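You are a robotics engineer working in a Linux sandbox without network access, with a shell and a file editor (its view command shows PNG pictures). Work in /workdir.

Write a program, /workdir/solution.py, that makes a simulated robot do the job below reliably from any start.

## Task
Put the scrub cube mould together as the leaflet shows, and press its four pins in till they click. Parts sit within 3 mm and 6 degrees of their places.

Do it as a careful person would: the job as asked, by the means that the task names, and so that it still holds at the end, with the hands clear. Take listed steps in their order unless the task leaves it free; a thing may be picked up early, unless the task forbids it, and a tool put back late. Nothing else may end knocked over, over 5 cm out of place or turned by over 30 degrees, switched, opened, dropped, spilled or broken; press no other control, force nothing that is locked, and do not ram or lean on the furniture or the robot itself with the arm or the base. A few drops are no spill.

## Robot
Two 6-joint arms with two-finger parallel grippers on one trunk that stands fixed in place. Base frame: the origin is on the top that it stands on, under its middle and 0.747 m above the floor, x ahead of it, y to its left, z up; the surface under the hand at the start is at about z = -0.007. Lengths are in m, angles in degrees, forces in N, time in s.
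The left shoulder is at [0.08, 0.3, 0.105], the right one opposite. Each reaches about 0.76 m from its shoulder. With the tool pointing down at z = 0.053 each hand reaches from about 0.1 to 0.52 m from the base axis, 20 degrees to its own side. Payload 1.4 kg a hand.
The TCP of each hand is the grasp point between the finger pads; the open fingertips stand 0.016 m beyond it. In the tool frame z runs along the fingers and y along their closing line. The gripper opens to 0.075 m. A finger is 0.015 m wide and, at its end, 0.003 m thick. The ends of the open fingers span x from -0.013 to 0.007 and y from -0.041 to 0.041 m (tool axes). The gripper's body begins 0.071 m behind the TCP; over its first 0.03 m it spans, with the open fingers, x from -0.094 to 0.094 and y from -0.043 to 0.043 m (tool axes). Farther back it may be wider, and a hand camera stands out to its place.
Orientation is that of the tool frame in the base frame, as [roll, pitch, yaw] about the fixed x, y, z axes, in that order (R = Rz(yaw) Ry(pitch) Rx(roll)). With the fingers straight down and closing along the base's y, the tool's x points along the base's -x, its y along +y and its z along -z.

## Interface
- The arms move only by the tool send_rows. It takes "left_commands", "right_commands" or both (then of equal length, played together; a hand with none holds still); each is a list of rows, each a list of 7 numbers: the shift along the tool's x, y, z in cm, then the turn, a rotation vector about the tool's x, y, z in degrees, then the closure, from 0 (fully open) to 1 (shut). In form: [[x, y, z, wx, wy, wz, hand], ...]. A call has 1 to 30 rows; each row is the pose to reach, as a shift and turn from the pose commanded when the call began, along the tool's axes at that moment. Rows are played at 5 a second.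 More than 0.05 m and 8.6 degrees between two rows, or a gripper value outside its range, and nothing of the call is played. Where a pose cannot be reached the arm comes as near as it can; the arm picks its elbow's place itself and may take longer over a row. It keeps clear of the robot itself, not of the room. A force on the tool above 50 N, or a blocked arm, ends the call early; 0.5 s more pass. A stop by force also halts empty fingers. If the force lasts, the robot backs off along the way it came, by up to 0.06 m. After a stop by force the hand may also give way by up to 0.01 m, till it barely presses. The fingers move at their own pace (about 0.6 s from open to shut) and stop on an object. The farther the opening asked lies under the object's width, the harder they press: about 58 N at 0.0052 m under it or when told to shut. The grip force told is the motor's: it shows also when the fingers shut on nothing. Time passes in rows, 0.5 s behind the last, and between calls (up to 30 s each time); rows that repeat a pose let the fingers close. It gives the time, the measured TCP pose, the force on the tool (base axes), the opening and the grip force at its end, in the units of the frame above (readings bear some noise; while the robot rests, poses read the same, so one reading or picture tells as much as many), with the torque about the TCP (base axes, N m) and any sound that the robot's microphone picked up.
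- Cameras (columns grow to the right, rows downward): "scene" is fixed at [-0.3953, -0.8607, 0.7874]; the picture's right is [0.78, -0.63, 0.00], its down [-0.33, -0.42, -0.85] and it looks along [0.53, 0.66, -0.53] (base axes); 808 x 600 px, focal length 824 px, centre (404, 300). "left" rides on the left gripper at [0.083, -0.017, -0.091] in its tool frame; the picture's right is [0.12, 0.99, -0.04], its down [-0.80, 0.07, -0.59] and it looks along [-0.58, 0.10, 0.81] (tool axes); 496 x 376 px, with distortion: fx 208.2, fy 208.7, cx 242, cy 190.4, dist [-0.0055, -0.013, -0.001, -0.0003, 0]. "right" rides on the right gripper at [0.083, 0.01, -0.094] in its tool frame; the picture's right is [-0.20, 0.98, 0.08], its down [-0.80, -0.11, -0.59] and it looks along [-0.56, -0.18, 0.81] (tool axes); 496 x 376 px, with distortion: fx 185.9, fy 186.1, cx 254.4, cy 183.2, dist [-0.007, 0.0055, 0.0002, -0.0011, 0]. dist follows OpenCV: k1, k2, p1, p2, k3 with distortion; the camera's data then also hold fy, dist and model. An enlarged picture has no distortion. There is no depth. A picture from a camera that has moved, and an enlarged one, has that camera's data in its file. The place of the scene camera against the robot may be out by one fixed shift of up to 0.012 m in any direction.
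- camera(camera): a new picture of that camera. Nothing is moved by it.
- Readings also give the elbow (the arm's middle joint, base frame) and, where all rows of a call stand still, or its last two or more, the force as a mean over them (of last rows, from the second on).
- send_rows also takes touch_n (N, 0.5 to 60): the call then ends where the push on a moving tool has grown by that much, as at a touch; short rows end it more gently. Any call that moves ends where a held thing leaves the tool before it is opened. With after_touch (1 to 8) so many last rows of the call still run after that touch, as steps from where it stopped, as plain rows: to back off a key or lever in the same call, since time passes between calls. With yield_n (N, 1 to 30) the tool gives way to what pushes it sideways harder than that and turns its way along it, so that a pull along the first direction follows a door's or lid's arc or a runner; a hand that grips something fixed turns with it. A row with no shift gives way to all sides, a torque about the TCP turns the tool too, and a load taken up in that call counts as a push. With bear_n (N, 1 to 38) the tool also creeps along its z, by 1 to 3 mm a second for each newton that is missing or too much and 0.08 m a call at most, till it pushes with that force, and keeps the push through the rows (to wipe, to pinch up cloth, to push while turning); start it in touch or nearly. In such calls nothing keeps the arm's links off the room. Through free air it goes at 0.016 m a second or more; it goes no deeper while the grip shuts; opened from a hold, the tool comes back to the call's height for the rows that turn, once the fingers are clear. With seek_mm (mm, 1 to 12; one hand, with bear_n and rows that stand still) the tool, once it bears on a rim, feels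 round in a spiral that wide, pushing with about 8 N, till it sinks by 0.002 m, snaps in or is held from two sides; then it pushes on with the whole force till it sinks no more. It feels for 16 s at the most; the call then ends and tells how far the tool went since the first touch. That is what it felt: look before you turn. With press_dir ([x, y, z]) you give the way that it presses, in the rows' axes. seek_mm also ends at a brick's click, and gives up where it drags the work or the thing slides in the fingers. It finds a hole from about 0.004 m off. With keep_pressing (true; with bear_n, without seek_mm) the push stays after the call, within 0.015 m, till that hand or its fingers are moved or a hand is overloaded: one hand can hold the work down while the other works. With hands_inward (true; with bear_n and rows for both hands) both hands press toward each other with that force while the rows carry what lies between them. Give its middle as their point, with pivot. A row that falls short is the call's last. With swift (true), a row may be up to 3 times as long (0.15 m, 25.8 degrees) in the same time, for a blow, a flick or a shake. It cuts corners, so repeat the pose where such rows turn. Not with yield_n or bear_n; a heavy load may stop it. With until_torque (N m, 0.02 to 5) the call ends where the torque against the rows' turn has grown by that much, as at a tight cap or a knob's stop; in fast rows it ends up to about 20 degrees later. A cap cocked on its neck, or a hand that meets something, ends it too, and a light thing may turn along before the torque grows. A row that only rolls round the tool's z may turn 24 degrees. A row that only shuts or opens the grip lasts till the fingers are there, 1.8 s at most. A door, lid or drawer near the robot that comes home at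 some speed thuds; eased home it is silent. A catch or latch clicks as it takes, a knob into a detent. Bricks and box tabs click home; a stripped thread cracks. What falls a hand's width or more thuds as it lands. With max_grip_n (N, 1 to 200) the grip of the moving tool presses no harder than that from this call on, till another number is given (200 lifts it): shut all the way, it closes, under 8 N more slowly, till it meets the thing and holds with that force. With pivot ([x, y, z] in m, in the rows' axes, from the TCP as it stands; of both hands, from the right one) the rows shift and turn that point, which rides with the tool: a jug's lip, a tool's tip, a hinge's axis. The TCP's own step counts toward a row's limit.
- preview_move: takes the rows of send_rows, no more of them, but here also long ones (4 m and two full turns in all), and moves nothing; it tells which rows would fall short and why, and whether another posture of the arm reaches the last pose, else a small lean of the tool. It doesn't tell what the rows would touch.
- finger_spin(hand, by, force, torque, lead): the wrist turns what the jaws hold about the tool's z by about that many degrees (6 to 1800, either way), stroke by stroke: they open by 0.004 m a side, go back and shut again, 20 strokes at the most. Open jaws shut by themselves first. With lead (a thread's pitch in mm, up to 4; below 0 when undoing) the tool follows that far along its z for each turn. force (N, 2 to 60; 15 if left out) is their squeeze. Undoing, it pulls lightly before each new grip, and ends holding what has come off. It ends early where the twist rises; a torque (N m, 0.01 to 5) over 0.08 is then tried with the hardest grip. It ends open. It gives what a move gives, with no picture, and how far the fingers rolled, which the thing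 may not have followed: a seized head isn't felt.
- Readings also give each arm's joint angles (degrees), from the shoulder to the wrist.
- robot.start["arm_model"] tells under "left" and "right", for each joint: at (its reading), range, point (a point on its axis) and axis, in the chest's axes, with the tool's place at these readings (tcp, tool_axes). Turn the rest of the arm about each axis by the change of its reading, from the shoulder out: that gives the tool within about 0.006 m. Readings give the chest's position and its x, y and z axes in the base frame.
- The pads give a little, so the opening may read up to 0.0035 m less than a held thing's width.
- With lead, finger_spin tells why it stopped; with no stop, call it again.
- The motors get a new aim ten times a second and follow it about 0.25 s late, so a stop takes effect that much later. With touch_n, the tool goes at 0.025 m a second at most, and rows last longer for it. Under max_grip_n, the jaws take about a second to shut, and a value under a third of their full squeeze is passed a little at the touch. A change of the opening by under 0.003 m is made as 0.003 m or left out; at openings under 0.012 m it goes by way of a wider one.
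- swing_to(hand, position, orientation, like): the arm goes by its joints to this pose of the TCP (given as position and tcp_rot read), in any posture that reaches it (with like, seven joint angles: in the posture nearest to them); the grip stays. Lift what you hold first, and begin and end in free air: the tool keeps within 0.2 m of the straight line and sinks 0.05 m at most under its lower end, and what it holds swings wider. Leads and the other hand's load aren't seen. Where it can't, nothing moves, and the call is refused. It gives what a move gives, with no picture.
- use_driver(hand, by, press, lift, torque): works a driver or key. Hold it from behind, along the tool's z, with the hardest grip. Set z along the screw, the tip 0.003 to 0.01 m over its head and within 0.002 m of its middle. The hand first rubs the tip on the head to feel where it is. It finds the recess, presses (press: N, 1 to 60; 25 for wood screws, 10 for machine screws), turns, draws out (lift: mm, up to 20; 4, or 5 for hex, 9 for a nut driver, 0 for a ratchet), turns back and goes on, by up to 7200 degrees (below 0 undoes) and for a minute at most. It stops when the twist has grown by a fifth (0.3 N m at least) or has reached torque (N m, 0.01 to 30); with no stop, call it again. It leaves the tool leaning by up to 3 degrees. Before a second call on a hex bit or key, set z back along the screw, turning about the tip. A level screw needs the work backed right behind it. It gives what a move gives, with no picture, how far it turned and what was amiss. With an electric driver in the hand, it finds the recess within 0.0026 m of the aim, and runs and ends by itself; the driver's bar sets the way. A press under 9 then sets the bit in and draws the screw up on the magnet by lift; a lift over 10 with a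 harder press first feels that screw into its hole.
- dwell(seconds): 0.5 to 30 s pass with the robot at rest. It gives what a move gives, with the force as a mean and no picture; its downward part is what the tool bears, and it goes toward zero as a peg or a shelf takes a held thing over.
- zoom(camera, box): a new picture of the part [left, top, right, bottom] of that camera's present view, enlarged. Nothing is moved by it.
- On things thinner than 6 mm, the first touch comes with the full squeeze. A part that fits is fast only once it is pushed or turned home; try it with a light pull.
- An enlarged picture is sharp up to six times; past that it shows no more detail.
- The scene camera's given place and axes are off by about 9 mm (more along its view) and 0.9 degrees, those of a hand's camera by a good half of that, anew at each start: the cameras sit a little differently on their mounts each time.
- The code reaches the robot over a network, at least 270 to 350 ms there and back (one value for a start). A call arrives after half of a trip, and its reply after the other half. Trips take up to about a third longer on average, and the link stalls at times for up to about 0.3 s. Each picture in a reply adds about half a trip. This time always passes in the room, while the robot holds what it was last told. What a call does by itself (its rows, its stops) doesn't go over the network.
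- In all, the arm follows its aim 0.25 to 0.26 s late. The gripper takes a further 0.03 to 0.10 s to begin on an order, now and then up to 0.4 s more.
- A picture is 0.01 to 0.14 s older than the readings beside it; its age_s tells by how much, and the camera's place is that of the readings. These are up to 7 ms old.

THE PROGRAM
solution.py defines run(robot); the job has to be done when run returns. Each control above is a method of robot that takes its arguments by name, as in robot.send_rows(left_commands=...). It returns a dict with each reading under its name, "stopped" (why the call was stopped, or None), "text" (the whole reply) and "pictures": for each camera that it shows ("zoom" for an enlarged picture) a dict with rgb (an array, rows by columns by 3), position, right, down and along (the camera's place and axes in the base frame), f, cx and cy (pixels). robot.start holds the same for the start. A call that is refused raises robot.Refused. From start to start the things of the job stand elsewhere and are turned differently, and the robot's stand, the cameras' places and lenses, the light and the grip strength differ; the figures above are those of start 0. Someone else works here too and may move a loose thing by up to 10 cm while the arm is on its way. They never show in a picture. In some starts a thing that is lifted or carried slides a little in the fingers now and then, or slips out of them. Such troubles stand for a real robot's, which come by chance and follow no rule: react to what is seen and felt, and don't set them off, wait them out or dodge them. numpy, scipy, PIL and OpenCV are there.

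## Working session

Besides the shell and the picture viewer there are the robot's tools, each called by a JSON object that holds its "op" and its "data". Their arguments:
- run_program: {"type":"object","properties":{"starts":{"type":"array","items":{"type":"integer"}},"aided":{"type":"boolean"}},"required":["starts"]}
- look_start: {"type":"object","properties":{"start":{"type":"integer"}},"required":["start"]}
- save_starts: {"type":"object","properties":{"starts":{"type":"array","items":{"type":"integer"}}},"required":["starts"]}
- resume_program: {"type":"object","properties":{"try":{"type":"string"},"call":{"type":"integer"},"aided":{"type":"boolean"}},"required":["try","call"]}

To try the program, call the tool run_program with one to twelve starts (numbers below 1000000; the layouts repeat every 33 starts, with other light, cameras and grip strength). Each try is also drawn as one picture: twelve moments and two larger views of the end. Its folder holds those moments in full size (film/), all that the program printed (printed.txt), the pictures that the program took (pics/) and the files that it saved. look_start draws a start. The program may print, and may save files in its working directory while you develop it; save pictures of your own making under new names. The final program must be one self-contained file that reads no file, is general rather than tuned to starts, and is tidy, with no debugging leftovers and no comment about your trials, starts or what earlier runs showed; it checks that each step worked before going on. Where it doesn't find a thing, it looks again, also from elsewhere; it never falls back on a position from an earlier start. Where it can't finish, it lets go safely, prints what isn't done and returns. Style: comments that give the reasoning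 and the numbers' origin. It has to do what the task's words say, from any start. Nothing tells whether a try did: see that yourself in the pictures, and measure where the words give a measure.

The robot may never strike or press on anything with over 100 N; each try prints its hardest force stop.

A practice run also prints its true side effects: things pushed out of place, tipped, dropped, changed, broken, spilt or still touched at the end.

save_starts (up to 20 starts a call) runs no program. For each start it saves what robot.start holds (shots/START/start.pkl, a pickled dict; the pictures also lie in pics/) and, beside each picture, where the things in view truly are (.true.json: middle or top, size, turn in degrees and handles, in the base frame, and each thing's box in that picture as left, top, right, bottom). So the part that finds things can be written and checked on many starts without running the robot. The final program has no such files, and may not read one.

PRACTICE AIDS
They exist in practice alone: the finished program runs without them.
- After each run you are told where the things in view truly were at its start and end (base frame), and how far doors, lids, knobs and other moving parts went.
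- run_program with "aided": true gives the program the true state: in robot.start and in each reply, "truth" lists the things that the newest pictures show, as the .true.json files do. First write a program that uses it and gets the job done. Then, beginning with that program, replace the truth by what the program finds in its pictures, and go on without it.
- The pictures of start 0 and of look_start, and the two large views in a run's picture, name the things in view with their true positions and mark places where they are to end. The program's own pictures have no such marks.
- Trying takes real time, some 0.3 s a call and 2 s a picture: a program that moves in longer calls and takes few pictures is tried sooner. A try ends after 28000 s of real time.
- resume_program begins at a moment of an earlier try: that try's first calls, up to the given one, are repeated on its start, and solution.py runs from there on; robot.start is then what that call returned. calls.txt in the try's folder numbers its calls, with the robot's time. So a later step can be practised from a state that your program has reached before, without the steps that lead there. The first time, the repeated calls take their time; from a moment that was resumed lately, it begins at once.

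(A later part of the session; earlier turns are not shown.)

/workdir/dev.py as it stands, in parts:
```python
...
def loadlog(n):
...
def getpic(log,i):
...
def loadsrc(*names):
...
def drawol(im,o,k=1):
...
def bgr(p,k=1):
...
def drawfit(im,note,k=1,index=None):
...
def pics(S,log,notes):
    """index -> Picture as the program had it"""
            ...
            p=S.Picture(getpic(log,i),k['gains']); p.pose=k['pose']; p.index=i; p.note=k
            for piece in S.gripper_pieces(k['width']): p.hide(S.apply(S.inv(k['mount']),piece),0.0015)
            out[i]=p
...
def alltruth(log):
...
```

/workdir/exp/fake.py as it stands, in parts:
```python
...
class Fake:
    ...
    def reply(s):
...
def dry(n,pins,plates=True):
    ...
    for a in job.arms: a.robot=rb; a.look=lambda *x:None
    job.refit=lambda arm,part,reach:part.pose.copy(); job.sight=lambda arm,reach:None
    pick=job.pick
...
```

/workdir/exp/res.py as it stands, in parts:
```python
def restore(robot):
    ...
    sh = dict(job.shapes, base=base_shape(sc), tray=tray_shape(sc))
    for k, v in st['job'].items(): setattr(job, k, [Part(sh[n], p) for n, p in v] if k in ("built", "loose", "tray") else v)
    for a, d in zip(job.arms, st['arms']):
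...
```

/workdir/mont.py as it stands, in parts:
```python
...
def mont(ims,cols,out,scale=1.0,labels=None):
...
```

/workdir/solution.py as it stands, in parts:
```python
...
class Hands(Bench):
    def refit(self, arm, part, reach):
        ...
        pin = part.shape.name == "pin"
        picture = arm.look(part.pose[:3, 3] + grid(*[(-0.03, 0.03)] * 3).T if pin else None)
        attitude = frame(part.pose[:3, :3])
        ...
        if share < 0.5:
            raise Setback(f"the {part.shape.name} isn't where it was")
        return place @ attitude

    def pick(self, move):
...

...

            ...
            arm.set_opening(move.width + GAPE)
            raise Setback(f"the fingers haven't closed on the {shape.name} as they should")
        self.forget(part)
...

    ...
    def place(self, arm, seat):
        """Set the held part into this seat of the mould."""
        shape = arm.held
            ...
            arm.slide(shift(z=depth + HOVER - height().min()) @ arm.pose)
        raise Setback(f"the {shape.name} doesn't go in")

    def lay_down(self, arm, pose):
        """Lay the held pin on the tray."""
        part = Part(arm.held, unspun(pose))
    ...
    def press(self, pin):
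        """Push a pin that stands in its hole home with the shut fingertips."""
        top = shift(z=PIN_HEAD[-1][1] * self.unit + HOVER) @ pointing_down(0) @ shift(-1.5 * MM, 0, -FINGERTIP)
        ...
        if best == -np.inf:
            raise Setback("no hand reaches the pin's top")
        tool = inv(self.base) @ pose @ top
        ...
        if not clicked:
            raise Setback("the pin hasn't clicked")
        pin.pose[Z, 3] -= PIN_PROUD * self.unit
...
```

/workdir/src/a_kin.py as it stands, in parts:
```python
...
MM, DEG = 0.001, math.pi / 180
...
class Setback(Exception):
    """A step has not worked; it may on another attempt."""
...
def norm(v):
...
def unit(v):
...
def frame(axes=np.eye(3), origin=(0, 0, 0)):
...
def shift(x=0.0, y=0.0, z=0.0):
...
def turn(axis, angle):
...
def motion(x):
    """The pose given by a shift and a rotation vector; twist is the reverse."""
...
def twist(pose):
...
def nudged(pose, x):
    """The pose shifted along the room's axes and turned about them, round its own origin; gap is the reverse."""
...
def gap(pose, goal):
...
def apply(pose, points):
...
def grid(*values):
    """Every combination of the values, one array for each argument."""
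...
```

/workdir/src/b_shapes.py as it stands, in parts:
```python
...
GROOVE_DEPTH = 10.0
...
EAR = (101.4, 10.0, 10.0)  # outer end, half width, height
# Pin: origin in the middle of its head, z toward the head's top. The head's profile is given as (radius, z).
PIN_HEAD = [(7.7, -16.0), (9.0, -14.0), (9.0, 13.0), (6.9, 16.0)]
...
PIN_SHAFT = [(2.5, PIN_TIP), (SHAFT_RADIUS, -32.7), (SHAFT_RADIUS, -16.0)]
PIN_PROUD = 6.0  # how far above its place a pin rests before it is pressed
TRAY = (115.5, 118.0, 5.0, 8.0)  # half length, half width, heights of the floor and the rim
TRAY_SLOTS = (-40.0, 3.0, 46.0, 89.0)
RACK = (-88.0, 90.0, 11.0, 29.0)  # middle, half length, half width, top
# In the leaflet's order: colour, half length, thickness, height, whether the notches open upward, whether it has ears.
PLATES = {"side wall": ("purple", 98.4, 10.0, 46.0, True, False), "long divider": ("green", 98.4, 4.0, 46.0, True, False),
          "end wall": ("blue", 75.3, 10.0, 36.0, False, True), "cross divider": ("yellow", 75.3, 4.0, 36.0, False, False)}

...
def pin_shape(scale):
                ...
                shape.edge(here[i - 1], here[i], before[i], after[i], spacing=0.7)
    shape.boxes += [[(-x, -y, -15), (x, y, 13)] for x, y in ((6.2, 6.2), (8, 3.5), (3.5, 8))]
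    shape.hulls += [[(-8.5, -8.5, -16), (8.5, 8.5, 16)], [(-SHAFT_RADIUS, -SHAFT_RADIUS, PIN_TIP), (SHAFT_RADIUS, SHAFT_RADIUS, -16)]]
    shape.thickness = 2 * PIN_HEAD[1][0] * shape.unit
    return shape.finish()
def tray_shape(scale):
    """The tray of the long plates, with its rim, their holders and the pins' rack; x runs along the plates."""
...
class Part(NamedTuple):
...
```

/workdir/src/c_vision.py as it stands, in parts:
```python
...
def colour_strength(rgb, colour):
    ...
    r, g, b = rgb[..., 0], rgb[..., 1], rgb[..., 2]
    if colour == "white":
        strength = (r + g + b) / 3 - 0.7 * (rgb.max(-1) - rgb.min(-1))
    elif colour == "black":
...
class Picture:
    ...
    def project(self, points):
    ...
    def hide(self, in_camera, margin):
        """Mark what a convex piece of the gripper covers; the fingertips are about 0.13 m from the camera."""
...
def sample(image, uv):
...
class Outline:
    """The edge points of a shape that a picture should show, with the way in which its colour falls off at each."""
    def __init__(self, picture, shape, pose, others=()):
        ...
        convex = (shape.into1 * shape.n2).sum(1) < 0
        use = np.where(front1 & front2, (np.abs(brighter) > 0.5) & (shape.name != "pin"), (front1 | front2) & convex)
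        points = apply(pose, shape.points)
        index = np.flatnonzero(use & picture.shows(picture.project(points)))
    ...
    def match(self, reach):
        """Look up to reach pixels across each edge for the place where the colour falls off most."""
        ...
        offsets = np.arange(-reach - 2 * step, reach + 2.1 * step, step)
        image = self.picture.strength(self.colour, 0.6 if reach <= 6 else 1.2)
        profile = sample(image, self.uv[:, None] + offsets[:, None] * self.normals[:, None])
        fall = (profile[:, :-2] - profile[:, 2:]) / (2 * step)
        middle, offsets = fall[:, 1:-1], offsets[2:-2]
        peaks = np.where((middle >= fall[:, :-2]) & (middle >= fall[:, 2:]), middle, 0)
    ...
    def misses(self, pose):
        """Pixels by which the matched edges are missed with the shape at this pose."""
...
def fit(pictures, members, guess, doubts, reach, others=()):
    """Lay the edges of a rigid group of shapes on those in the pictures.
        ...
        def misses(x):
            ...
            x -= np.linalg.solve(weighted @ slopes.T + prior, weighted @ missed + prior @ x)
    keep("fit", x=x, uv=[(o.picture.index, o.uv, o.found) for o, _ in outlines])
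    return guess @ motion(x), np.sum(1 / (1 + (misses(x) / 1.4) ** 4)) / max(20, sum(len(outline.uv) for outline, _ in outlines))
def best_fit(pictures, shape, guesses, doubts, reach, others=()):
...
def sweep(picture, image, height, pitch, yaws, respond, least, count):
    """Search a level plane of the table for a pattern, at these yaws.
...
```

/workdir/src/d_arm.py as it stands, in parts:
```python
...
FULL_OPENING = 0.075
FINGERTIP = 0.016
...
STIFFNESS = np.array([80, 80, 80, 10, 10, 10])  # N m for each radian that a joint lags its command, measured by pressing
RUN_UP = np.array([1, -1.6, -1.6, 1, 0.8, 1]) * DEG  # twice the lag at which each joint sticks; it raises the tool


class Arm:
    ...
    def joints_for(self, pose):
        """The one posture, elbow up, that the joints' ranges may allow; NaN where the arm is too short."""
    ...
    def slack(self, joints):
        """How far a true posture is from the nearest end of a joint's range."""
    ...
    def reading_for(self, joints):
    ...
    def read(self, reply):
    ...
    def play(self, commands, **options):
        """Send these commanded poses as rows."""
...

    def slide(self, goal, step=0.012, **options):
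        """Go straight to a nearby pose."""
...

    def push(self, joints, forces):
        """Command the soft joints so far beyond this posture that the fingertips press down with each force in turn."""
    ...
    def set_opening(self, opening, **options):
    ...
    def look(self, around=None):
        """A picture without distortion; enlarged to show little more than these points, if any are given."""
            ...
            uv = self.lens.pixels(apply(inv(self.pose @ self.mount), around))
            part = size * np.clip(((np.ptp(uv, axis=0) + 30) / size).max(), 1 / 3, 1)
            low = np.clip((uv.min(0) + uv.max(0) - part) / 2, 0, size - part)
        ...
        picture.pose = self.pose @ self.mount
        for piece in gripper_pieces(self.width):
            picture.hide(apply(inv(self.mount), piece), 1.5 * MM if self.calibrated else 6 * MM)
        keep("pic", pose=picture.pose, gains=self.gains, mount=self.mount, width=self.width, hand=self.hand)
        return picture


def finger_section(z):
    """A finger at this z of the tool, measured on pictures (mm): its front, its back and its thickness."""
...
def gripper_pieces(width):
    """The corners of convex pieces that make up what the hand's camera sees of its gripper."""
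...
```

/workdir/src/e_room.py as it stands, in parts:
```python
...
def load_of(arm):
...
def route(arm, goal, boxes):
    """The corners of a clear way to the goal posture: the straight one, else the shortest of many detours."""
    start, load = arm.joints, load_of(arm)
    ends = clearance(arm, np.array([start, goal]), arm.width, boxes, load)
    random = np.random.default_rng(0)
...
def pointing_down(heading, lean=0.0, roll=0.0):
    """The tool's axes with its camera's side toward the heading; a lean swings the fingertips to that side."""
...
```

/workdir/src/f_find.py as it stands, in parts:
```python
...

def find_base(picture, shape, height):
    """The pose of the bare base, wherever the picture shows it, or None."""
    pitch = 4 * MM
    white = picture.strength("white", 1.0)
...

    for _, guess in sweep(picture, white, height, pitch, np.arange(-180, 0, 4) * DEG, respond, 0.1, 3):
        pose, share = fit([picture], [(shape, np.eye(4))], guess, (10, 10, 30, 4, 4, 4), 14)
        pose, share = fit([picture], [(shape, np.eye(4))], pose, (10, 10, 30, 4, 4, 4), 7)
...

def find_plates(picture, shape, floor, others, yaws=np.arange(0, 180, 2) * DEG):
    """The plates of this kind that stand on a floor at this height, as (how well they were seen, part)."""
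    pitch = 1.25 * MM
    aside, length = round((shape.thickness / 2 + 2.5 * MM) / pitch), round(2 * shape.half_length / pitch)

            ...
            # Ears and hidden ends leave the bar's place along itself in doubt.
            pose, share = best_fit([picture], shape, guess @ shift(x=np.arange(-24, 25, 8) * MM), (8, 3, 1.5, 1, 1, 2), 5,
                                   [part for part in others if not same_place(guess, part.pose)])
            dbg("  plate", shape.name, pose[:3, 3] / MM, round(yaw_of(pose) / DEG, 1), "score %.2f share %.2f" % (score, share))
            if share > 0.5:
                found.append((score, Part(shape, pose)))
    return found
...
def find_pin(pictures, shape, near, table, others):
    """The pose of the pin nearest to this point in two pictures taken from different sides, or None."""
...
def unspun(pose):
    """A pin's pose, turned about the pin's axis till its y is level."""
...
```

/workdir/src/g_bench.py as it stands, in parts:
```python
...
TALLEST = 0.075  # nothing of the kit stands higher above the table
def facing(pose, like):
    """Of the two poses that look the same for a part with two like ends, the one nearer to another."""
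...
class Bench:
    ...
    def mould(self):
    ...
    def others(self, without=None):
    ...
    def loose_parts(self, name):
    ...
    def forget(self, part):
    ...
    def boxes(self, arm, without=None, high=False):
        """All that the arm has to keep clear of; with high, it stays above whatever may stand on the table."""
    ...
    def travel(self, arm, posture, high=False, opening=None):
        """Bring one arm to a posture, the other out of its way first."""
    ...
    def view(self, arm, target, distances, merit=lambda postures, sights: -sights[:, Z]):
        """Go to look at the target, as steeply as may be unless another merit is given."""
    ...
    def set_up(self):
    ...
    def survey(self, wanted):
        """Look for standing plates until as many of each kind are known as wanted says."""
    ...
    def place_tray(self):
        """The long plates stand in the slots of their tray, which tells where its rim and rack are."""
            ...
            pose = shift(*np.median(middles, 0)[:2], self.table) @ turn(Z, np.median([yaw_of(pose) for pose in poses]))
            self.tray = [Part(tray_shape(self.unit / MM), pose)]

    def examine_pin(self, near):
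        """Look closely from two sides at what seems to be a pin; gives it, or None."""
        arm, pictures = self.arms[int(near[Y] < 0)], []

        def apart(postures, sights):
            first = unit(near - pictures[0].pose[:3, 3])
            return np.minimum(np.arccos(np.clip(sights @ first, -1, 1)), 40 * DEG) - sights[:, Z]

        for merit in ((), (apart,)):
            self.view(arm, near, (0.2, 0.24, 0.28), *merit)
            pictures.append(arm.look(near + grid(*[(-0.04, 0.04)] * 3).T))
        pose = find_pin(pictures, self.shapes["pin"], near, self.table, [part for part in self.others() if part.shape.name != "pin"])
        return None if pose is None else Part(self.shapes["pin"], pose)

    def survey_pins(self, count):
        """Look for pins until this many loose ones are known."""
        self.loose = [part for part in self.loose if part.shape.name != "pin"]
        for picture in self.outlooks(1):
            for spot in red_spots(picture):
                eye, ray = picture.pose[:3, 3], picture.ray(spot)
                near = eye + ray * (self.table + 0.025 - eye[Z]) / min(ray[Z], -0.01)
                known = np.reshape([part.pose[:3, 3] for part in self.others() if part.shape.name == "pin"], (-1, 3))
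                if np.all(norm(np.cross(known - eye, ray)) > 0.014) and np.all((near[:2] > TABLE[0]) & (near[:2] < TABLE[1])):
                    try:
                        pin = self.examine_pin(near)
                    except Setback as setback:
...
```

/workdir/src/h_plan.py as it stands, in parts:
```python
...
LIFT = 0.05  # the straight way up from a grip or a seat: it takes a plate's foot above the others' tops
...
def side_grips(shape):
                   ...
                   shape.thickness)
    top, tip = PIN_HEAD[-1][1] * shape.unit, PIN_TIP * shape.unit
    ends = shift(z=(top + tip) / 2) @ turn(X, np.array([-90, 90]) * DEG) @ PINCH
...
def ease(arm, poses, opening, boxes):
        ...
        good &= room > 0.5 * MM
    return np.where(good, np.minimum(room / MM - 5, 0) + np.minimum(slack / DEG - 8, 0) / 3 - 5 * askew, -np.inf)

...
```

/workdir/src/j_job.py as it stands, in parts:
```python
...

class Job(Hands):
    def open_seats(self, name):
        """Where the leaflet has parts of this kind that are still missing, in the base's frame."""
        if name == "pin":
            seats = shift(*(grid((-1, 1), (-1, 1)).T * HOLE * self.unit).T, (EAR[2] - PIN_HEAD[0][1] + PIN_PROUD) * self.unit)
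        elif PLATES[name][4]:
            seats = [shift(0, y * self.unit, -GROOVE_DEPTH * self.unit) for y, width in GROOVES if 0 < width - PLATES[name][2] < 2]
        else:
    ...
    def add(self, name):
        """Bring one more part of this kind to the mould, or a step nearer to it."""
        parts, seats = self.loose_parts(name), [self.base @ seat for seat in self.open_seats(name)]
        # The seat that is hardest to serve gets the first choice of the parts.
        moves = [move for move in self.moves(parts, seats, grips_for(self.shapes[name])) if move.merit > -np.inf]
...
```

View /workdir/v/show.png

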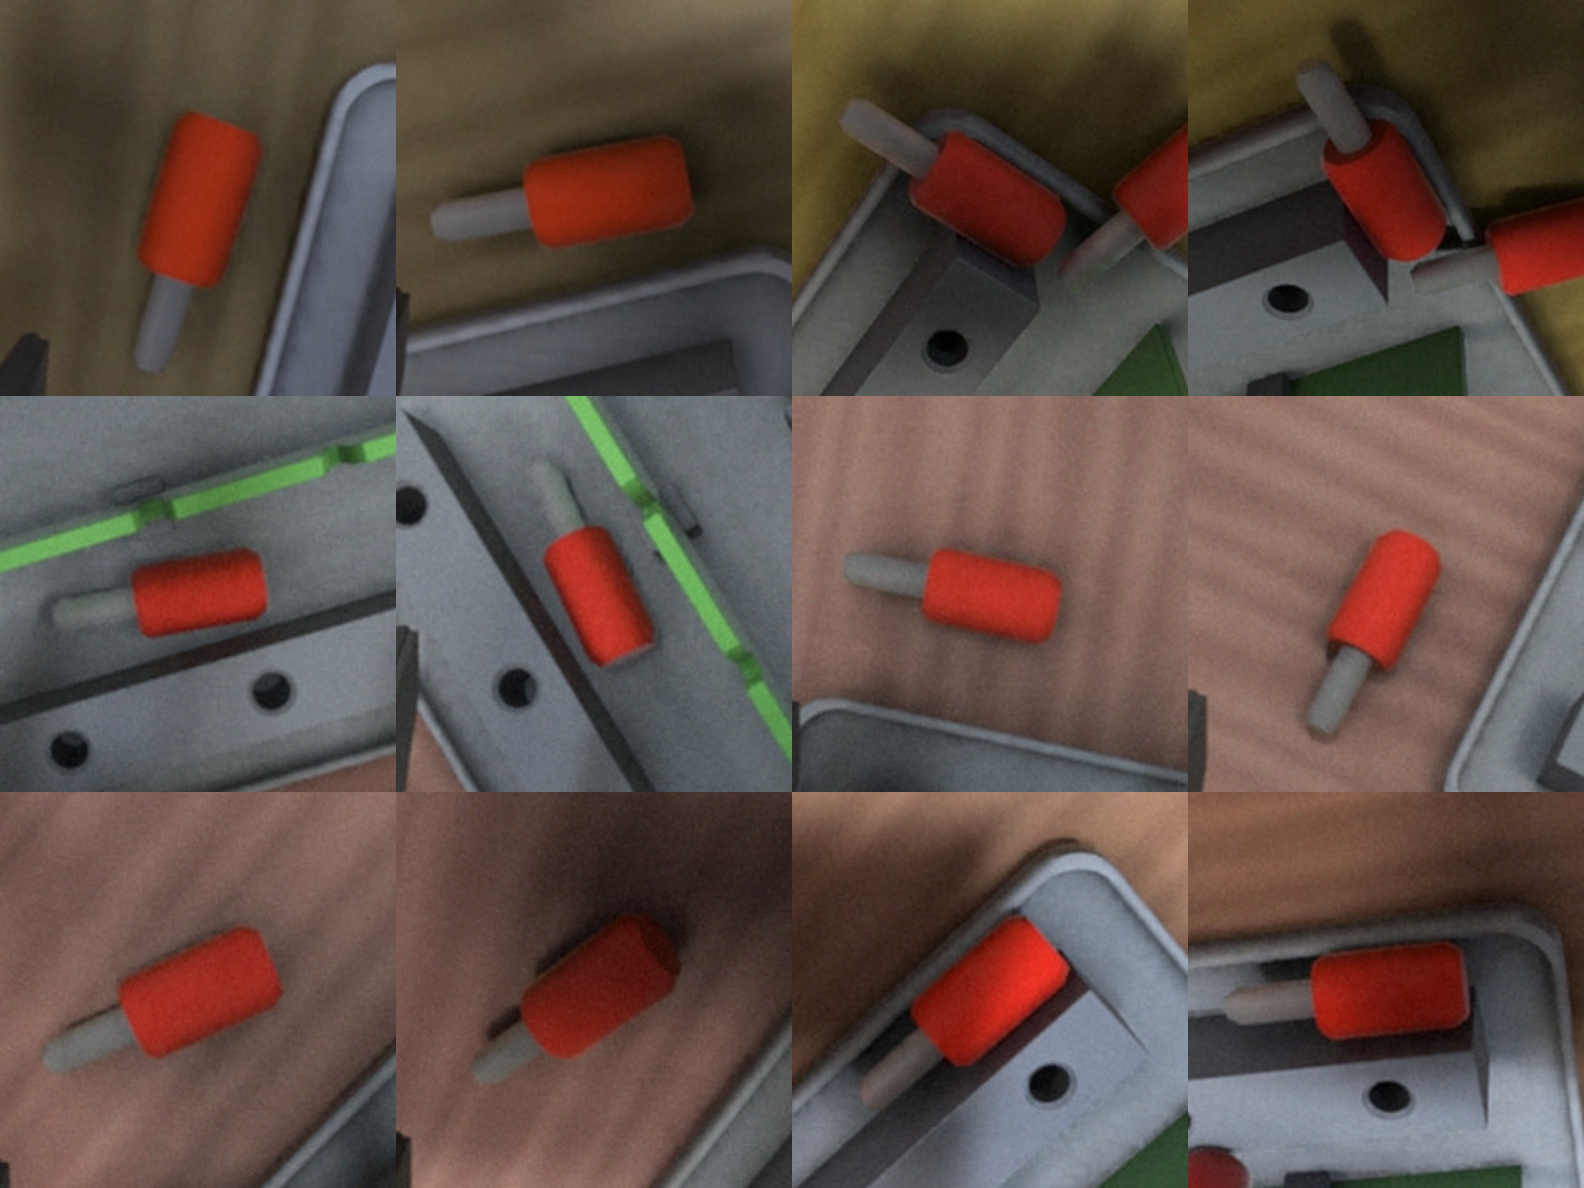

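```bash
cd /workdir && python3 - <<'E'
p='src/c_vision.py'; s=open(p).read()
s=s.replace('''    if colour == "white":
        strength''','''    if colour == "any":
        strength = 20 * np.sqrt(rgb + 10)
    elif colour == "white":
        strength''')
s=s.replace('''        use = np.where(front1 & front2, (np.abs(brighter) > 0.5) & (shape.name != "pin"), (front1 | front2) & convex)
''','''        crease = (shape.n1 * shape.n2).sum(1) < 0.75 if shape.name == "pin" else np.abs(brighter) > 0.5
        use = np.where(front1 & front2, crease, (front1 | front2) & convex)
''')
s=s.replace('''        image = self.picture.strength(self.colour, 0.6 if reach <= 6 else 1.2)
        profile = sample(image, self.uv[:, None] + offsets[:, None] * self.normals[:, None])
        fall = (profile[:, :-2] - profile[:, 2:]) / (2 * step)
''','''        # A pin is glossy and its shaft grey, so once its red has been found, any change of colour marks its edges.
        glossy = self.colour == "red" and reach <= 6
        image = self.picture.strength("any", 0.9) if glossy else self.picture.strength(self.colour, 0.6 if reach <= 6 else 1.2)
        profile = sample(image, self.uv[:, None] + offsets[:, None] * self.normals[:, None])
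        fall = (profile[:, :-2] - profile[:, 2:]) / (2 * step)
        fall = norm(fall) - 1 if glossy else fall
''')
open(p,'w').write(s)
E
cat > exp/k10.py <<'E'
import sys,time; sys.path.insert(0,'.')
from dev import *
from scipy.optimize import least_squares
S=loadsrc(); S.dbg=lambda *a:None; np.set_printoptions(precision=2)
def setp(v):
    H,rb,hb,rt,ht,rs,rtip,htip=v
    S.PIN_HEAD=[(rb,-H/2),(9.03,-H/2+hb),(9.03,H/2-ht),(rt,H/2)]; S.PIN_TIP=H/2-51.2; S.SHAFT_RADIUS=rs
    S.PIN_SHAFT=[(rtip,S.PIN_TIP),(rs,S.PIN_TIP+htip),(rs,-H/2)]
v=np.array([31.3,7.7,1.8,6.9,2.8,4,2.5,3]); setp(v)
data=[]
for s in (12,18,5,27):
    log,notes=loadlog('runs/010_start%d'%s); P=pics(S,log,notes); c=[k for i,n,k in notes if n=='calib'][-1]; sh=S.pin_shape(c['scale']); tb=[t for t in alltruth(log) if t['name']=='mould base'][0]
    N=[(i,k) for i,n,k in notes if n=='pin']
    for (i,k),(j,_) in zip(N[::2],N[1::2]):
        t=k['t']; near=np.array(t['centre'])+c['base'][:3,3]-tb['centre']
        pose=S.find_pin([P[i],P[j]],sh,near,c['base'][2,3]-18*sh.unit,[])
        if pose is None: continue
        for p in (P[i],P[j]): data.append([s,p,c['scale'],pose,t,near[2]-9*sh.unit])
for it in range(3):
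    setp(v); OL=[]
    for d in data:
        sh=S.pin_shape(d[2]); d[3],share=S.best_fit([d[1]],sh,[d[3]],(8,8,8,10,10,.01),3 if it==0 else 1); d[6:]=[share,S.notes[-1][2]['x'][6]]
        o=S.Outline(d[1],sh,d[3]).match(2.5); m=o.misses(d[3]); pts=o.points[o.found]/sh.unit
        # miss in mm, by place on the profile
        OL.append(np.c_[np.hypot(pts[:,0],pts[:,1]),pts[:,2],m*S.norm(d[1].pose[:3,3]-d[3][:3,3])/d[1].f*1000,np.abs(((d[1].project(S.apply(d[3],o.points+(0,0,.001)))-o.uv)*o.normals).sum(1))[o.found]*S.norm(d[1].pose[:3,3]-d[3][:3,3])/d[1].f*1000])
A=np.concatenate(OL)
for z0,z1 in [(-36,-35.3),(-35.3,-32.4),(-32.4,-15.9),(-15.9,-15.5),(-15.5,-13.7),(-13.7,12.7),(12.7,15.5),(15.5,16)]:
    for ax in (0,1):
        k=(A[:,1]>z0)&(A[:,1]<z1)&((A[:,3]>.8)==ax)
        if k.sum(): print(z0,z1,'axial' if ax else 'side ',k.sum(),'%.2f'%np.median(A[k,2]))
ims=[]
for s,p,sc,pose,t,z,share,bias in data:
    print(s,p.index,'dz %.1f'%((S.apply(pose,(0,0,-.00995*sc))[2]-z)*1000),'tilt %.0f/%d'%(np.degrees(np.arccos(pose[2,2])),t['tilt']),'%.2f bias %.2f'%(share,bias))
    im=bgr(p,2); drawol(im,S.Outline(p,S.pin_shape(sc),pose).match(2.5),2); x,y=(p.project(S.apply(pose,(0,0,-.01)))*2).astype(int)
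    ims.append(cv2.copyMakeBorder(im,160,160,160,160,0)[y:y+320,x:x+320])
mont(ims[:20],5,'v/show.png',1)
E
python3 exp/k10.py
```

```text
-36 -35.3 side  40 0.04
-36 -35.3 axial 254 0.05
-35.3 -32.4 side  248 -0.02
-32.4 -15.9 side  740 0.03
-15.9 -15.5 side  70 -0.02
-15.9 -15.5 axial 615 0.09
-15.5 -13.7 side  450 0.06
-13.7 12.7 side  2119 0.02
12.7 15.5 side  702 0.13
15.5 16 side  761 -0.20
15.5 16 axial 582 0.07
12 55 dz -0.9 tilt 92/90 0.96 bias -0.66
12 57 dz -0.5 tilt 92/90 0.92 bias -0.20
12 59 dz -1.8 tilt 100/100 0.81 bias -0.29
12 62 dz -6.0 tilt 101/100 0.90 bias -0.08
12 64 dz -2.5 tilt 4/0 0.90 bias 0.45
12 68 dz -4.6 tilt 6/0 0.81 bias -0.12
12 70 dz 9.8 tilt 2/0 0.69 bias 0.15
12 74 dz -4.9 tilt 6/0 0.75 bias 0.16
18 59 dz 1.6 tilt 88/91 0.87 bias 0.27
18 61 dz 3.0 tilt 92/91 0.82 bias 0.17
18 63 dz -2.9 tilt 96/102 0.89 bias -0.10
18 67 dz 3.6 tilt 102/102 0.85 bias -0.68
18 71 dz -0.2 tilt 3/0 0.82 bias 0.07
18 73 dz -5.2 tilt 5/0 0.75 bias 0.01
5 57 dz 1.7 tilt 92/90 0.95 bias -0.93
5 61 dz -6.9 tilt 96/90 0.89 bias -0.13
5 63 dz 2.4 tilt 92/90 0.96 bias -0.56
5 67 dz -5.8 tilt 88/90 0.88 bias -0.06
5 71 dz 1.4 tilt 91/90 0.91 bias -0.76
5 73 dz -1.1 tilt 90/90 0.88 bias -0.10
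5 75 dz -0.4 tilt 5/0 0.83 bias 0.00
5 79 dz -2.1 tilt 4/0 0.84 bias 0.13
27 57 dz -0.8 tilt 93/92 0.93 bias 0.18
27 59 dz 1.4 tilt 94/92 0.93 bias 0.28
27 61 dz -4.4 tilt 4/4 0.87 bias 0.23
27 65 dz -6.1 tilt 4/4 0.76 bias 0.03
27 68 dz -6.2 tilt 2/0 0.80 bias 0.22
27 70 dz -0.6 tilt 4/0 0.72 bias 0.05
```

```bash
cd /workdir
python3 - <<'E'
p='src/b_shapes.py'; s=open(p).read()
a=s.index('# Pin: origin'); b=s.index('PIN_PROUD')
s=s[:a]+'''# Pin: origin in the middle of its head, z toward the head's top. Profiles are given as (radius, z).
HEAD_RADIUS, HEAD_HALF, SHAFT_RADIUS, PIN_TIP = 9.03, 15.6, 4.0, -35.6
PIN_HEAD = [(7.7, -HEAD_HALF), (HEAD_RADIUS, -13.8), (HEAD_RADIUS, 12.4), (7.1, HEAD_HALF)]
PIN_SHAFT = [(2.5, PIN_TIP), (SHAFT_RADIUS, -32.6), (SHAFT_RADIUS, -HEAD_HALF)]
'''+s[b:]
s=s.replace('''    shape.boxes += [[(-x, -y, -15), (x, y, 13)]''','''    shape.boxes += [[(-x, -y, -14), (x, y, 12.4)]''')
s=s.replace('''    shape.hulls += [[(-8.5, -8.5, -16), (8.5, 8.5, 16)], [(-SHAFT_RADIUS, -SHAFT_RADIUS, PIN_TIP), (SHAFT_RADIUS, SHAFT_RADIUS, -16)]]
    shape.thickness = 2 * PIN_HEAD[1][0] * shape.unit''','''    shape.hulls += [[(-r, -r, foot), (r, r, HEAD_HALF)] for r, foot in ((8.5, -HEAD_HALF), (SHAFT_RADIUS, PIN_TIP))]
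    shape.thickness = 2 * HEAD_RADIUS * shape.unit''')
s=s.replace('10.0, 46.0, True','10.0, 46.2, True').replace('4.0, 46.0, True','4.0, 46.2, True').replace('10.0, 36.0, False','10.0, 36.2, False').replace('4.0, 36.0, False','4.0, 36.2, False')
s=s.replace('''RACK = (-88.0, 90.0, 11.0, 29.0)  # middle, half length, half width, top
''','''RACK = (-88.0, 90.0, 11.0, 29.0)  # middle, half length, half width, top
RACK_HOLES = (-75.0, -25.0, 25.0, 75.0)
''')
open(p,'w').write(s)

p='src/d_arm.py'; s=open(p).read()
s=s.replace('''RUN_UP = np.array([1, -1.6, -1.6, 1, 0.8, 1]) * DEG  # twice the lag at which each joint sticks; it raises the tool
''','')
a=s.index('    def slide(self'); b=s.index('    def push(')
s=s[:a]+'''    def slide(self, goal, step=0.01):
        """Go straight to a nearby pose."""
        start = self.pose
        way = gap(start, goal)
        count = math.ceil(max(norm(way[:3]) / step, norm(way[3:]) / (5 * DEG)) + 1e-6)
        postures = self.joints_for(np.array([nudged(start, way * k / count) for k in range(1, count + 1)]))
        if self.slack(postures).min() < 0:
            raise Setback(f"the {self.hand} arm doesn't reach")
        self.play([self.reading_for(joints) for joints in postures])

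    def nudge(self, goal):
        """Make up for the millimetres by which friction keeps the tool from its command."""
        # Correcting it all, or the least tilt, would only make the sticking joints hunt.
        way = gap(self.pose, goal)
        way[3:5] *= np.abs(way[3:5]) > 0.6 * DEG
        self.play([nudged(self.command, 0.8 * way)])

    def sink(self, depth):
        """Lower the command slowly, keeping what nudges have added to it."""
        count = math.ceil(abs(depth) / 0.003 + 1e-6)
        self.play(shift(z=-depth * np.arange(1, count + 1) / count) @ self.command)

'''+s[b:]
s=s.replace("1 / 3, 1)","1 / 5, 1)")
s=s.replace('''        for piece in gripper_pieces(self.width):
            picture.hide(apply(inv(self.mount), piece), 1.5 * MM if self.calibrated else 6 * MM)
        keep("pic", pose=picture.pose, gains=self.gains, mount=self.mount, width=self.width, hand=self.hand)''','''        for piece in gripper_pieces(self.width):
            if around is not None and self.held is not None:
                # Of what lies between the fingers, only their fronts hide anything.
                picture.hide(apply(inv(self.mount), piece[piece[:, X] > 0]), 0.5 * MM)
            else:
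                picture.hide(apply(inv(self.mount), piece), 1.5 * MM if self.calibrated else 6 * MM)
        keep("pic", pose=picture.pose, gains=self.gains, mount=self.mount, width=self.width, hand=self.hand, hidden=np.packbits(picture.hidden))''')
open(p,'w').write(s)

p='dev.py'; s=open(p).read()
s=s.replace('''            for piece in S.gripper_pieces(k['width']): p.hide''','''            if 'hidden' in k: p.hidden=np.unpackbits(k['hidden'])[:p.hidden.size].reshape(p.hidden.shape)
            else:
              for piece in S.gripper_pieces(k['width']): p.hide''')
open(p,'w').write(s)

p='src/c_vision.py'; s=open(p).read()
s=s.replace('''    keep("fit", x=x, uv=''','''    keep("fit", x=x, guess=guess, doubts=doubts, reach=reach, members=[(s.name, p) for s, p in members], others=[(s.name, p) for s, p in others], uv=''').replace("(o.picture.index, o.uv, o.found)","(o.picture.index, np.float32(o.uv), o.found)")
open(p,'w').write(s)

p='src/h_plan.py'; s=open(p).read()
s=s.replace("PIN_HEAD[-1][1] * shape.unit","HEAD_HALF * shape.unit")
s=s.replace('''    return np.where(good, np.minimum(room / MM - 5, 0) + np.minimum(slack / DEG - 8, 0) / 3 - 5 * askew, -np.inf)''','''    # An arm that is nearly stretched follows its commands badly.
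    stretch = np.minimum(high[..., 2] / DEG - 50, 0) / 8
    return np.where(good, np.minimum(room / MM - 5, 0) + np.minimum(slack / DEG - 8, 0) / 3 + stretch - 5 * askew, -np.inf)''')
open(p,'w').write(s)

p='src/e_room.py'; s=open(p).read()
s=s.replace('''    start, load = arm.joints, load_of(arm)
''','''    if arm.slack(goal) < 0:
        raise Setback(f"the {arm.hand} arm doesn't reach")
    start, load = arm.joints, load_of(arm)
''')
open(p,'w').write(s)

p='src/g_bench.py'; s=open(p).read()
s=s.replace("grid(*[(-0.04, 0.04)] * 3)","grid(*[(-0.03, 0.03)] * 3)")
s=s.replace('''            self.tray = [Part(tray_shape(self.unit / MM), pose)]
''','''            self.tray = [Part(tray_shape(self.unit / MM), pose)]
            # Till the pins have been looked for, the rack is taken to be full.
            racked = pose @ frame(origin=grid(RACK_HOLES, [RACK[0]], [RACK[3] + HEAD_HALF]).T * self.unit)
            self.loose = [part for part in self.loose if part.shape.name != "pin"] + [Part(self.shapes["pin"], pin) for pin in racked]

    def find_mould(self):
        """Look where the mould is now."""
        x, y = self.base[:2, 3]
        for dx, dy in [(0, 0), (0, 0.08), (0, -0.08), (-0.06, 0), (0.06, 0)]:
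            arm = min(self.arms, key=lambda arm: abs(arm.shoulder[Y, 3] - y - dy) + 0.3 * (arm.held is not None))
            try:
                self.view(arm, (x + dx, y + dy, self.table), (0.3, 0.33))
            except Setback:
                continue
            picture = arm.look()
            guesses = [self.base, *(facing(pose, self.base) for pose in base_guesses(picture, self.built[0].shape, self.base[Z, 3]))]
            for shape, seat in self.built[1:][-1:]:
                plates = find_plates(picture, shape, (self.base @ seat)[Z, 3], [], 0)
                guesses += [facing(plate.pose, self.base @ seat) @ inv(seat) for _, plate in plates]
            fits = [fit([picture], self.built, guess, (8, 8, 3, 0.5, 0.5, 3), 8) for guess in guesses]
            pose, share = max(fits, key=lambda result: result[1])
            dbg("find mould", gap(self.base, pose) / np.repeat([MM, DEG], 3), np.array([f[1] for f in fits]))
            if share > 0.65:
                self.base = pose
                return
        raise Setback("the mould can't be found")
''')
open(p,'w').write(s)

p='src/f_find.py'; s=open(p).read()
s=s.replace('''def find_base(picture, shape, height):
    """The pose of the bare base, wherever the picture shows it, or None."""
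''','''def base_guesses(picture, shape, height):
    """Poses at which the picture shows something like the base: a white square with four dark grooves."""
''')
s=s.replace('''    for _, guess in sweep(picture, white, height, pitch, np.arange(-180, 0, 4) * DEG, respond, 0.1, 3):
''','''    return [pose for _, pose in sweep(picture, white, height, pitch, np.arange(-180, 0, 4) * DEG, respond, 0.1, 3)]


def find_base(picture, shape, height):
    """The pose of the bare base, wherever the picture shows it, or None."""
    for guess in base_guesses(picture, shape, height):
''')
s=s.replace("def find_plates(picture, shape, floor, others, yaws=np.arange(0, 180, 2) * DEG):","def find_plates(picture, shape, floor, others, least=0.5):").replace("    pitch = 1.25 * MM\n","    pitch, yaws = 1.25 * MM, np.arange(0, 180, 2) * DEG\n").replace("            if share > 0.5:\n                found","            if share > least:\n                found")
s=s.replace("(8, 3, 1.5, 1, 1, 2), 5,","(8, 3, 1.5, 0.2, 0.2, 2), 5,")
open(p,'w').write(s)
E
cat > src/i_hands.py <<'E'


# ---------------------------------------------------------------- handling

HOVER = 0.004  # the gap at which a hand or its load is steered over the place where it is to go down
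# Where a part is tried in turn when it doesn't go in: mm along the pads and across them. The camera tells least of
# a pin's tip along the pads and of a plate's foot across them.
PIN_TRIES = [(0, 0), (0, 0), (2.5, 0), (-2.5, 0), (5, 0), (-5, 0)]
PLATE_TRIES = [(0, 0), (0, 0), (0, 1), (0, -1), (1.5, 0), (-1.5, 0)]


def steer(arm, measure, tolerance, points=((0, 0, FINGERTIP),), rounds=5):
    """Bring the tool to the goal that measure gives each time anew, till these points of it are near enough."""
    for _ in range(rounds):
        goal = measure()
        misses = apply(arm.pose, points) - apply(goal, points)
        dbg("   steer", misses.ravel() / MM)
        if norm(misses[:, :2]).max() < tolerance and np.abs(misses[:, Z]).max() < 2.5 * MM:
            return
        (arm.slide if norm(misses).max() > 0.007 else arm.nudge)(goal)
        tolerance *= 1.15


class Hands(Bench):
    def refit(self, arm, part, reach):
        """The pose of a loose part as the hand's camera now sees it."""
        pin = part.shape.name == "pin"
        picture = arm.look(apply(part.pose, 1.3 * part.shape.points) if pin else None)
        attitude = frame(part.pose[:3, :3])
        place, share = fit([picture], [Part(part.shape, attitude)], frame(origin=part.pose[:3, 3]),
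                           (4, 4, 2, 2, 2, 6) if pin else (4, 4, 2, 0.2, 0.2, 2), reach, self.others(part))
        dbg("refit", gap(part.pose, place @ attitude) / np.repeat([MM, DEG], 3), "%.2f" % share)
        if share < 0.5:
            raise Setback(f"the {part.shape.name} isn't where it was")
        return place @ attitude

    def pick(self, move):
        arm, part, shape = move.arm, move.part, move.part.shape
        tool = part.pose @ move.grip
        over = shift(z=apply(part.pose, shape.points)[:, Z].max() - apply(tool, (0, 0, FINGERTIP))[Z] + 2 * HOVER)
        self.travel(arm, arm.joints_for(shift(z=LIFT) @ tool), opening=move.width + GAPE)
        part.pose[:] = self.refit(arm, part, 7)
        arm.slide(over @ part.pose @ move.grip)
        part.pose[:] = self.refit(arm, part, 2)
        tool = part.pose @ move.grip
        steer(arm, lambda: over @ tool, 1.2 * MM)
        arm.sink(arm.pose[Z, 3] - tool[Z, 3])
        if norm(gap(arm.pose, tool)[:3]) > 7 * MM:
            raise Setback(f"the fingers have met something beside the {shape.name}")
        steer(arm, lambda: tool, 1.5 * MM, rounds=2)
        arm.set_opening(0.0)
        dbg("gripped", arm.width / MM, gap(tool, arm.pose) / np.repeat([MM, DEG], 3))
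        if abs(arm.width + MM - move.width) > 1.5 * MM + 0.05 * move.width:
            arm.set_opening(move.width + GAPE)
            raise Setback(f"the fingers haven't closed on the {shape.name} as they should")
        self.forget(part)
        arm.held, arm.hold = shape, inv(move.grip)
        arm.slide(shift(z=LIFT) @ tool, 0.008)

    def let_go(self, arm):
        arm.slide(arm.pose)
        arm.set_opening(min(arm.width + GAPE, FULL_OPENING))
        arm.held = None
        self.withdraw(arm)

    def withdraw(self, arm):
        """Raise the hand as far as it goes straight up, by LIFT at most."""
        poses = shift(z=np.linspace(0, LIFT, 11)) @ arm.pose
        arm.slide(poses[max(0, np.cumprod(arm.slack(arm.joints_for(poses)) > 0).sum() - 1)], 0.008)

    def see_held(self, arm, picture, reach):
        """The pose in the tool of the held part, which may have slid and turned in the plane of the pads."""
        shape = arm.held
        if arm.width < shape.thickness / 2:
            raise Setback(f"the {shape.name} has slipped out of the fingers")
        if shape.name == "pin":
            picture = arm.look(apply(arm.pose @ arm.hold, 1.3 * shape.points))
        slips, best = sorted(grid((0, -6, 6), (0, -6, 6, 12), (0, -8, 8, -16, 16)).T, key=norm), (None, 0)
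        for x, z, angle in slips:
            guess = arm.pose @ shift(x * MM, 0, z * MM) @ turn(Y, angle * DEG)
            best = max(best, fit([picture], [Part(shape, arm.hold)], guess, (3, 0.3, 3, 0.2, 4, 0.3), reach, self.mould()),
                       key=lambda result: result[1])
            if best[1] > 0.68:
                break
        slip = twist(inv(arm.pose) @ best[0]) if best[1] > 0.45 else None
        dbg("held", None if slip is None else slip / np.repeat([MM, DEG], 3), "%.2f" % best[1])
        if slip is None:
            raise Setback(f"the {shape.name} can't be made out between the fingers")
        seen, arm.hold = motion(slip) @ arm.hold, motion(slip * (1, 0, 1, 0, 1, 0)) @ arm.hold
        return seen

    def see_mould(self, picture, reach, load=()):
        base, share = fit([picture], self.built, self.base, (4, 4, 3, 0.5, 0.5, 1.5), reach, load)
        dbg("mould", twist(inv(self.base) @ base) / np.repeat([MM, DEG], 3), "%.2f" % share)
        if share < 0.55:
            raise Setback("the mould isn't where it was")
        self.base = base

    def place(self, arm, seat):
        """Set the held part into this seat of the mould."""
        shape = arm.held
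        if shape.name == "pin":
            ends, depth = np.array([(0, 0, PIN_TIP * self.unit)]), (-HEAD_HALF - PIN_TIP - PIN_PROUD) * self.unit
        else:
            ends = np.array([(-shape.half_length, 0, 0), (shape.half_length, 0, 0)])
            depth = (GROOVE_DEPTH if PLATES[shape.name][4] else PLATES[shape.name][3]) * self.unit

        def seated(reach=2):
            """The tool's pose with the part in its seat. Both are seen from one place, so the camera's errors drop out."""
            picture = arm.look()
            hold = self.see_held(arm, picture, reach)
            self.see_mould(picture, reach, [Part(shape, arm.pose @ hold)])
            return self.base @ seat @ inv(hold)

        self.travel(arm, arm.joints_for(shift(z=LIFT) @ self.base @ seat @ inv(arm.hold)))
        goal = seated(6)
        across = unit(goal[:3, Y] * (1, 1, 0))
        for along, aside in PIN_TRIES if shape.name == "pin" else PLATE_TRIES:
            over = frame(origin=MM * (along * np.cross(across, (0, 0, 1)) + aside * across) + (0, 0, depth + HOVER))
            arm.slide(shift(z=2 * MM) @ over @ goal)
            steer(arm, lambda: over @ seated(), 0.75 * MM, apply(arm.hold, ends))
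            arm.sink(depth + HOVER + 0.005)
            goal = seated(3)
            heights = (apply(arm.pose @ arm.hold, ends) - apply(goal @ arm.hold, ends))[:, Z]
            dbg("   at", (apply(inv(goal @ arm.hold) @ arm.pose @ arm.hold, ends) - ends).ravel() / MM, arm.force)
            if heights.max() < 4 * MM:
                self.built.append(Part(shape, seat))
                self.let_go(arm)
                arm.look()
                return
            arm.slide(shift(z=depth + HOVER - heights.min()) @ arm.pose)
        raise Setback(f"the {shape.name} doesn't go in")

    def lay_down(self, arm, pose):
        """Lay the held pin on the tray."""
        goal = pose @ inv(arm.hold)
        self.travel(arm, arm.joints_for(shift(z=LIFT) @ goal))
        goal = pose @ inv(self.see_held(arm, None, 6))
        arm.slide(shift(z=2 * HOVER) @ goal)
        arm.sink(arm.pose[Z, 3] - goal[Z, 3] + 0.005)
        dbg("laid", gap(goal, arm.pose)[:3] / MM, arm.force)
        self.loose.append(Part(arm.held, unspun(pose)))
        self.let_go(arm)

    def press(self, pin):
        """Push a pin that stands in its hole home with the shut fingertips."""
        top = shift(z=HEAD_HALF * self.unit + HOVER) @ pointing_down(0) @ shift(PINCH[X, 3], 0, -FINGERTIP)
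        touch = Grips(top[None], np.zeros(1), -GAPE)
        (best,), (pose,), arm = max(((*easiest(arm, pin.shape, [self.base @ pin.pose], touch, self.boxes(arm)), arm) for arm in self.arms),
                                    key=lambda choice: choice[0][0] - norm(choice[1][0, :3, 3] - choice[2].shoulder[:3, 3]))
        if best == -np.inf:
            raise Setback("no hand reaches the pin's top")
        tool = inv(self.base) @ pose @ top
        self.travel(arm, arm.joints_for(shift(z=LIFT) @ self.base @ tool), opening=0.0)

        def measure(reach=2):
            self.see_mould(arm.look(), reach)
            return shift(z=HOVER) @ self.base @ tool

        arm.slide(measure(6))
        steer(arm, measure, 1.0 * MM)
        arm.look(apply(self.base @ pin.pose, 1.3 * pin.shape.points))
        arm.sink(2 * HOVER)
        joints, clicked = arm.joints_for(arm.command), False
        for force in range(3, 46, 3):
            arm.push(joints, (force - 1.5, force))
            clicked = "click" in arm.reply["text"]
            dbg("push", force, gap(self.base @ tool, arm.pose) / np.repeat([MM, DEG], 3), arm.force, [l for l in arm.reply["text"].split("\n") if not l.startswith(("left", "right", "chest", "time"))])
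            if clicked:
                break
        arm.push(joints, np.linspace(force, 0, 6))
        arm.slide(shift(z=HOVER) @ self.base @ tool)
        measure()
        arm.look(apply(self.base @ pin.pose, 1.3 * pin.shape.points))
        self.withdraw(arm)
        pin.pose[Z, 3] -= PIN_PROUD * self.unit
        self.clicked.append(pin)
        if not clicked:
            raise Setback("the pin hasn't clicked")
E
python3 - <<'E'
p='/workdir/src/j_job.py'; s=open(p).read()
s=s.replace("(EAR[2] - PIN_HEAD[0][1] + PIN_PROUD)","(EAR[2] + HEAD_HALF + PIN_PROUD)")
s=s.replace('''class Job(Hands):
''','''class Job(Hands):
    def __init__(self, robot):
        super().__init__(robot)
        self.clicked = []  # the pins that are home
        self.known = set()  # the kinds of parts that have been looked for since the last setback

''')
s=s.replace('''        parts, seats = self.loose_parts(name), [self.base @ seat for seat in self.open_seats(name)]
''','''        seats = [self.base @ seat for seat in self.open_seats(name)]
        for arm in self.arms:
            if arm.held is not None:
                (best,), (goal,) = easiest(arm, arm.held, seats, Grips(inv(arm.hold)[None], np.zeros(1), arm.width), self.boxes(arm))
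                if best == -np.inf:
                    raise Setback(f"the {name} can't be set in as it is held")
                self.place(arm, inv(self.base) @ goal)
                return
        if name not in self.known or not self.loose_parts(name):
            self.take_stock(name)
        parts = self.loose_parts(name)
        if not parts:
            raise Setback(f"no {name} is to be seen")
''')
s+='''
    def take_stock(self, name):
        """Look for the missing parts of this kind and of the kind that shares its tray."""
        if name == "pin":
            self.survey_pins(len(self.open_seats(name)))
            self.known.add(name)
            return
        kinds = [kind for kind in PLATES if PLATES[kind][4] == PLATES[name][4]]
        self.survey({kind: len(self.open_seats(kind)) for kind in kinds})
        self.place_tray()
        self.known.update(kinds)

    def recover(self):
        """After a setback: raise the hands, see what they hold, and trust no place before it has been seen again."""
        self.known = set()
        for arm in self.arms:
            arm.set_opening(arm.opening)
            if arm.held is not None and arm.width < arm.held.thickness / 2:
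                arm.held = None
            if arm.pose[Z, 3] < self.table + TALLEST + FINGERTIP:
                self.withdraw(arm)
        self.find_mould()

    def next_step(self):
        """What the leaflet has next, as a function and its argument; None when the mould is finished."""
        for part in self.built:
            if part.shape.name == "pin" and not any(part is pin for pin in self.clicked):
                return self.press, part
        return next(((self.add, name) for name in [*PLATES, "pin"] if self.open_seats(name)), None)

    def work(self):
        self.set_up()
        setbacks = 0
        while step := self.next_step():
            try:
                if setbacks:
                    self.recover()
                save_state(self)
                step[0](step[1])
                setbacks = 0
            except Setback as setback:
                dbg("SETBACK", setback)
                setbacks += 1
                if setbacks > 2:
                    raise


def run(robot):
    job = Job(robot)
    try:
        job.work()
        job.find_mould()
        print("done")
    except Setback as setback:
        print("not done:", setback)
'''
open(p,'w').write(s)
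p='/workdir/src/z_log.py'; s=open(p).read()
s=s.replace('if k in ("built", "loose", "tray") else v)','if k in ("built", "loose", "tray", "clicked") else v)')
open(p,'w').write(s)
p='/workdir/exp/fake.py'; s=open(p).read()
s=s.replace("job.sight=lambda arm,reach:None","job.see_held=lambda arm,p,r:arm.hold; job.see_mould=lambda *a:None; job.known={*S.PLATES,'pin'}")
open(p,'w').write(s)
E
./build.sh src/[a-y]_*.py && python3 exp/fake.py 0 | tail -6; cat > exp/k11.py <<'E'
import sys; sys.path.insert(0,'.')
from dev import *
import types
S=loadsrc(); np.set_printoptions(precision=2)
log,notes=loadlog('runs/012_start12'); P=pics(S,log,notes)
exec(open('exp/res.py').read(),S.__dict__)
rb=types.SimpleNamespace(); job=S.restore(rb); arm=job.arms[1]; arm.read(log[41][2])
rb.zoom=lambda **k:{'pictures':{'zoom':getpic(log,43)}}
arm.held=job.shapes['pin']; arm.hold=S.inv(S.pointing_down(0,-20*S.DEG)@S.PINCH)
for r in (6,2,2): job.see_held(arm,None,r)
im=bgr(P[43],2); drawfit(im,S.notes[-1][2],2); cv2.imwrite('v/show.png',im[120:640,300:700])
E
python3 exp/k11.py
```

```text
MOVE pin right -1.1 [218.  171.   35.3] lean 20 [78.4 83.1 29.7]
MOVE pin left -0.5 [219.  218.   35.3] lean 10 [-78.4  83.1  29.7]
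MOVE pin left -0.0 [221.  266.   35.3] lean 0 [-78.4 -83.1  29.7]
MOVE pin left -0.0 [222.  313.   35.3] lean 0 [ 78.4 -83.1  29.7]
0 calls 192 rows 1417
10s
held [ -1.48  -0.14  -0.78   0.24 -16.37  -0.12] 0.52
held [-3.05 -0.01 -4.83 -0.14 18.67  0.05] 0.83
held [-0.21 -0.03  0.21 -0.13  0.17  0.12] 0.84
```

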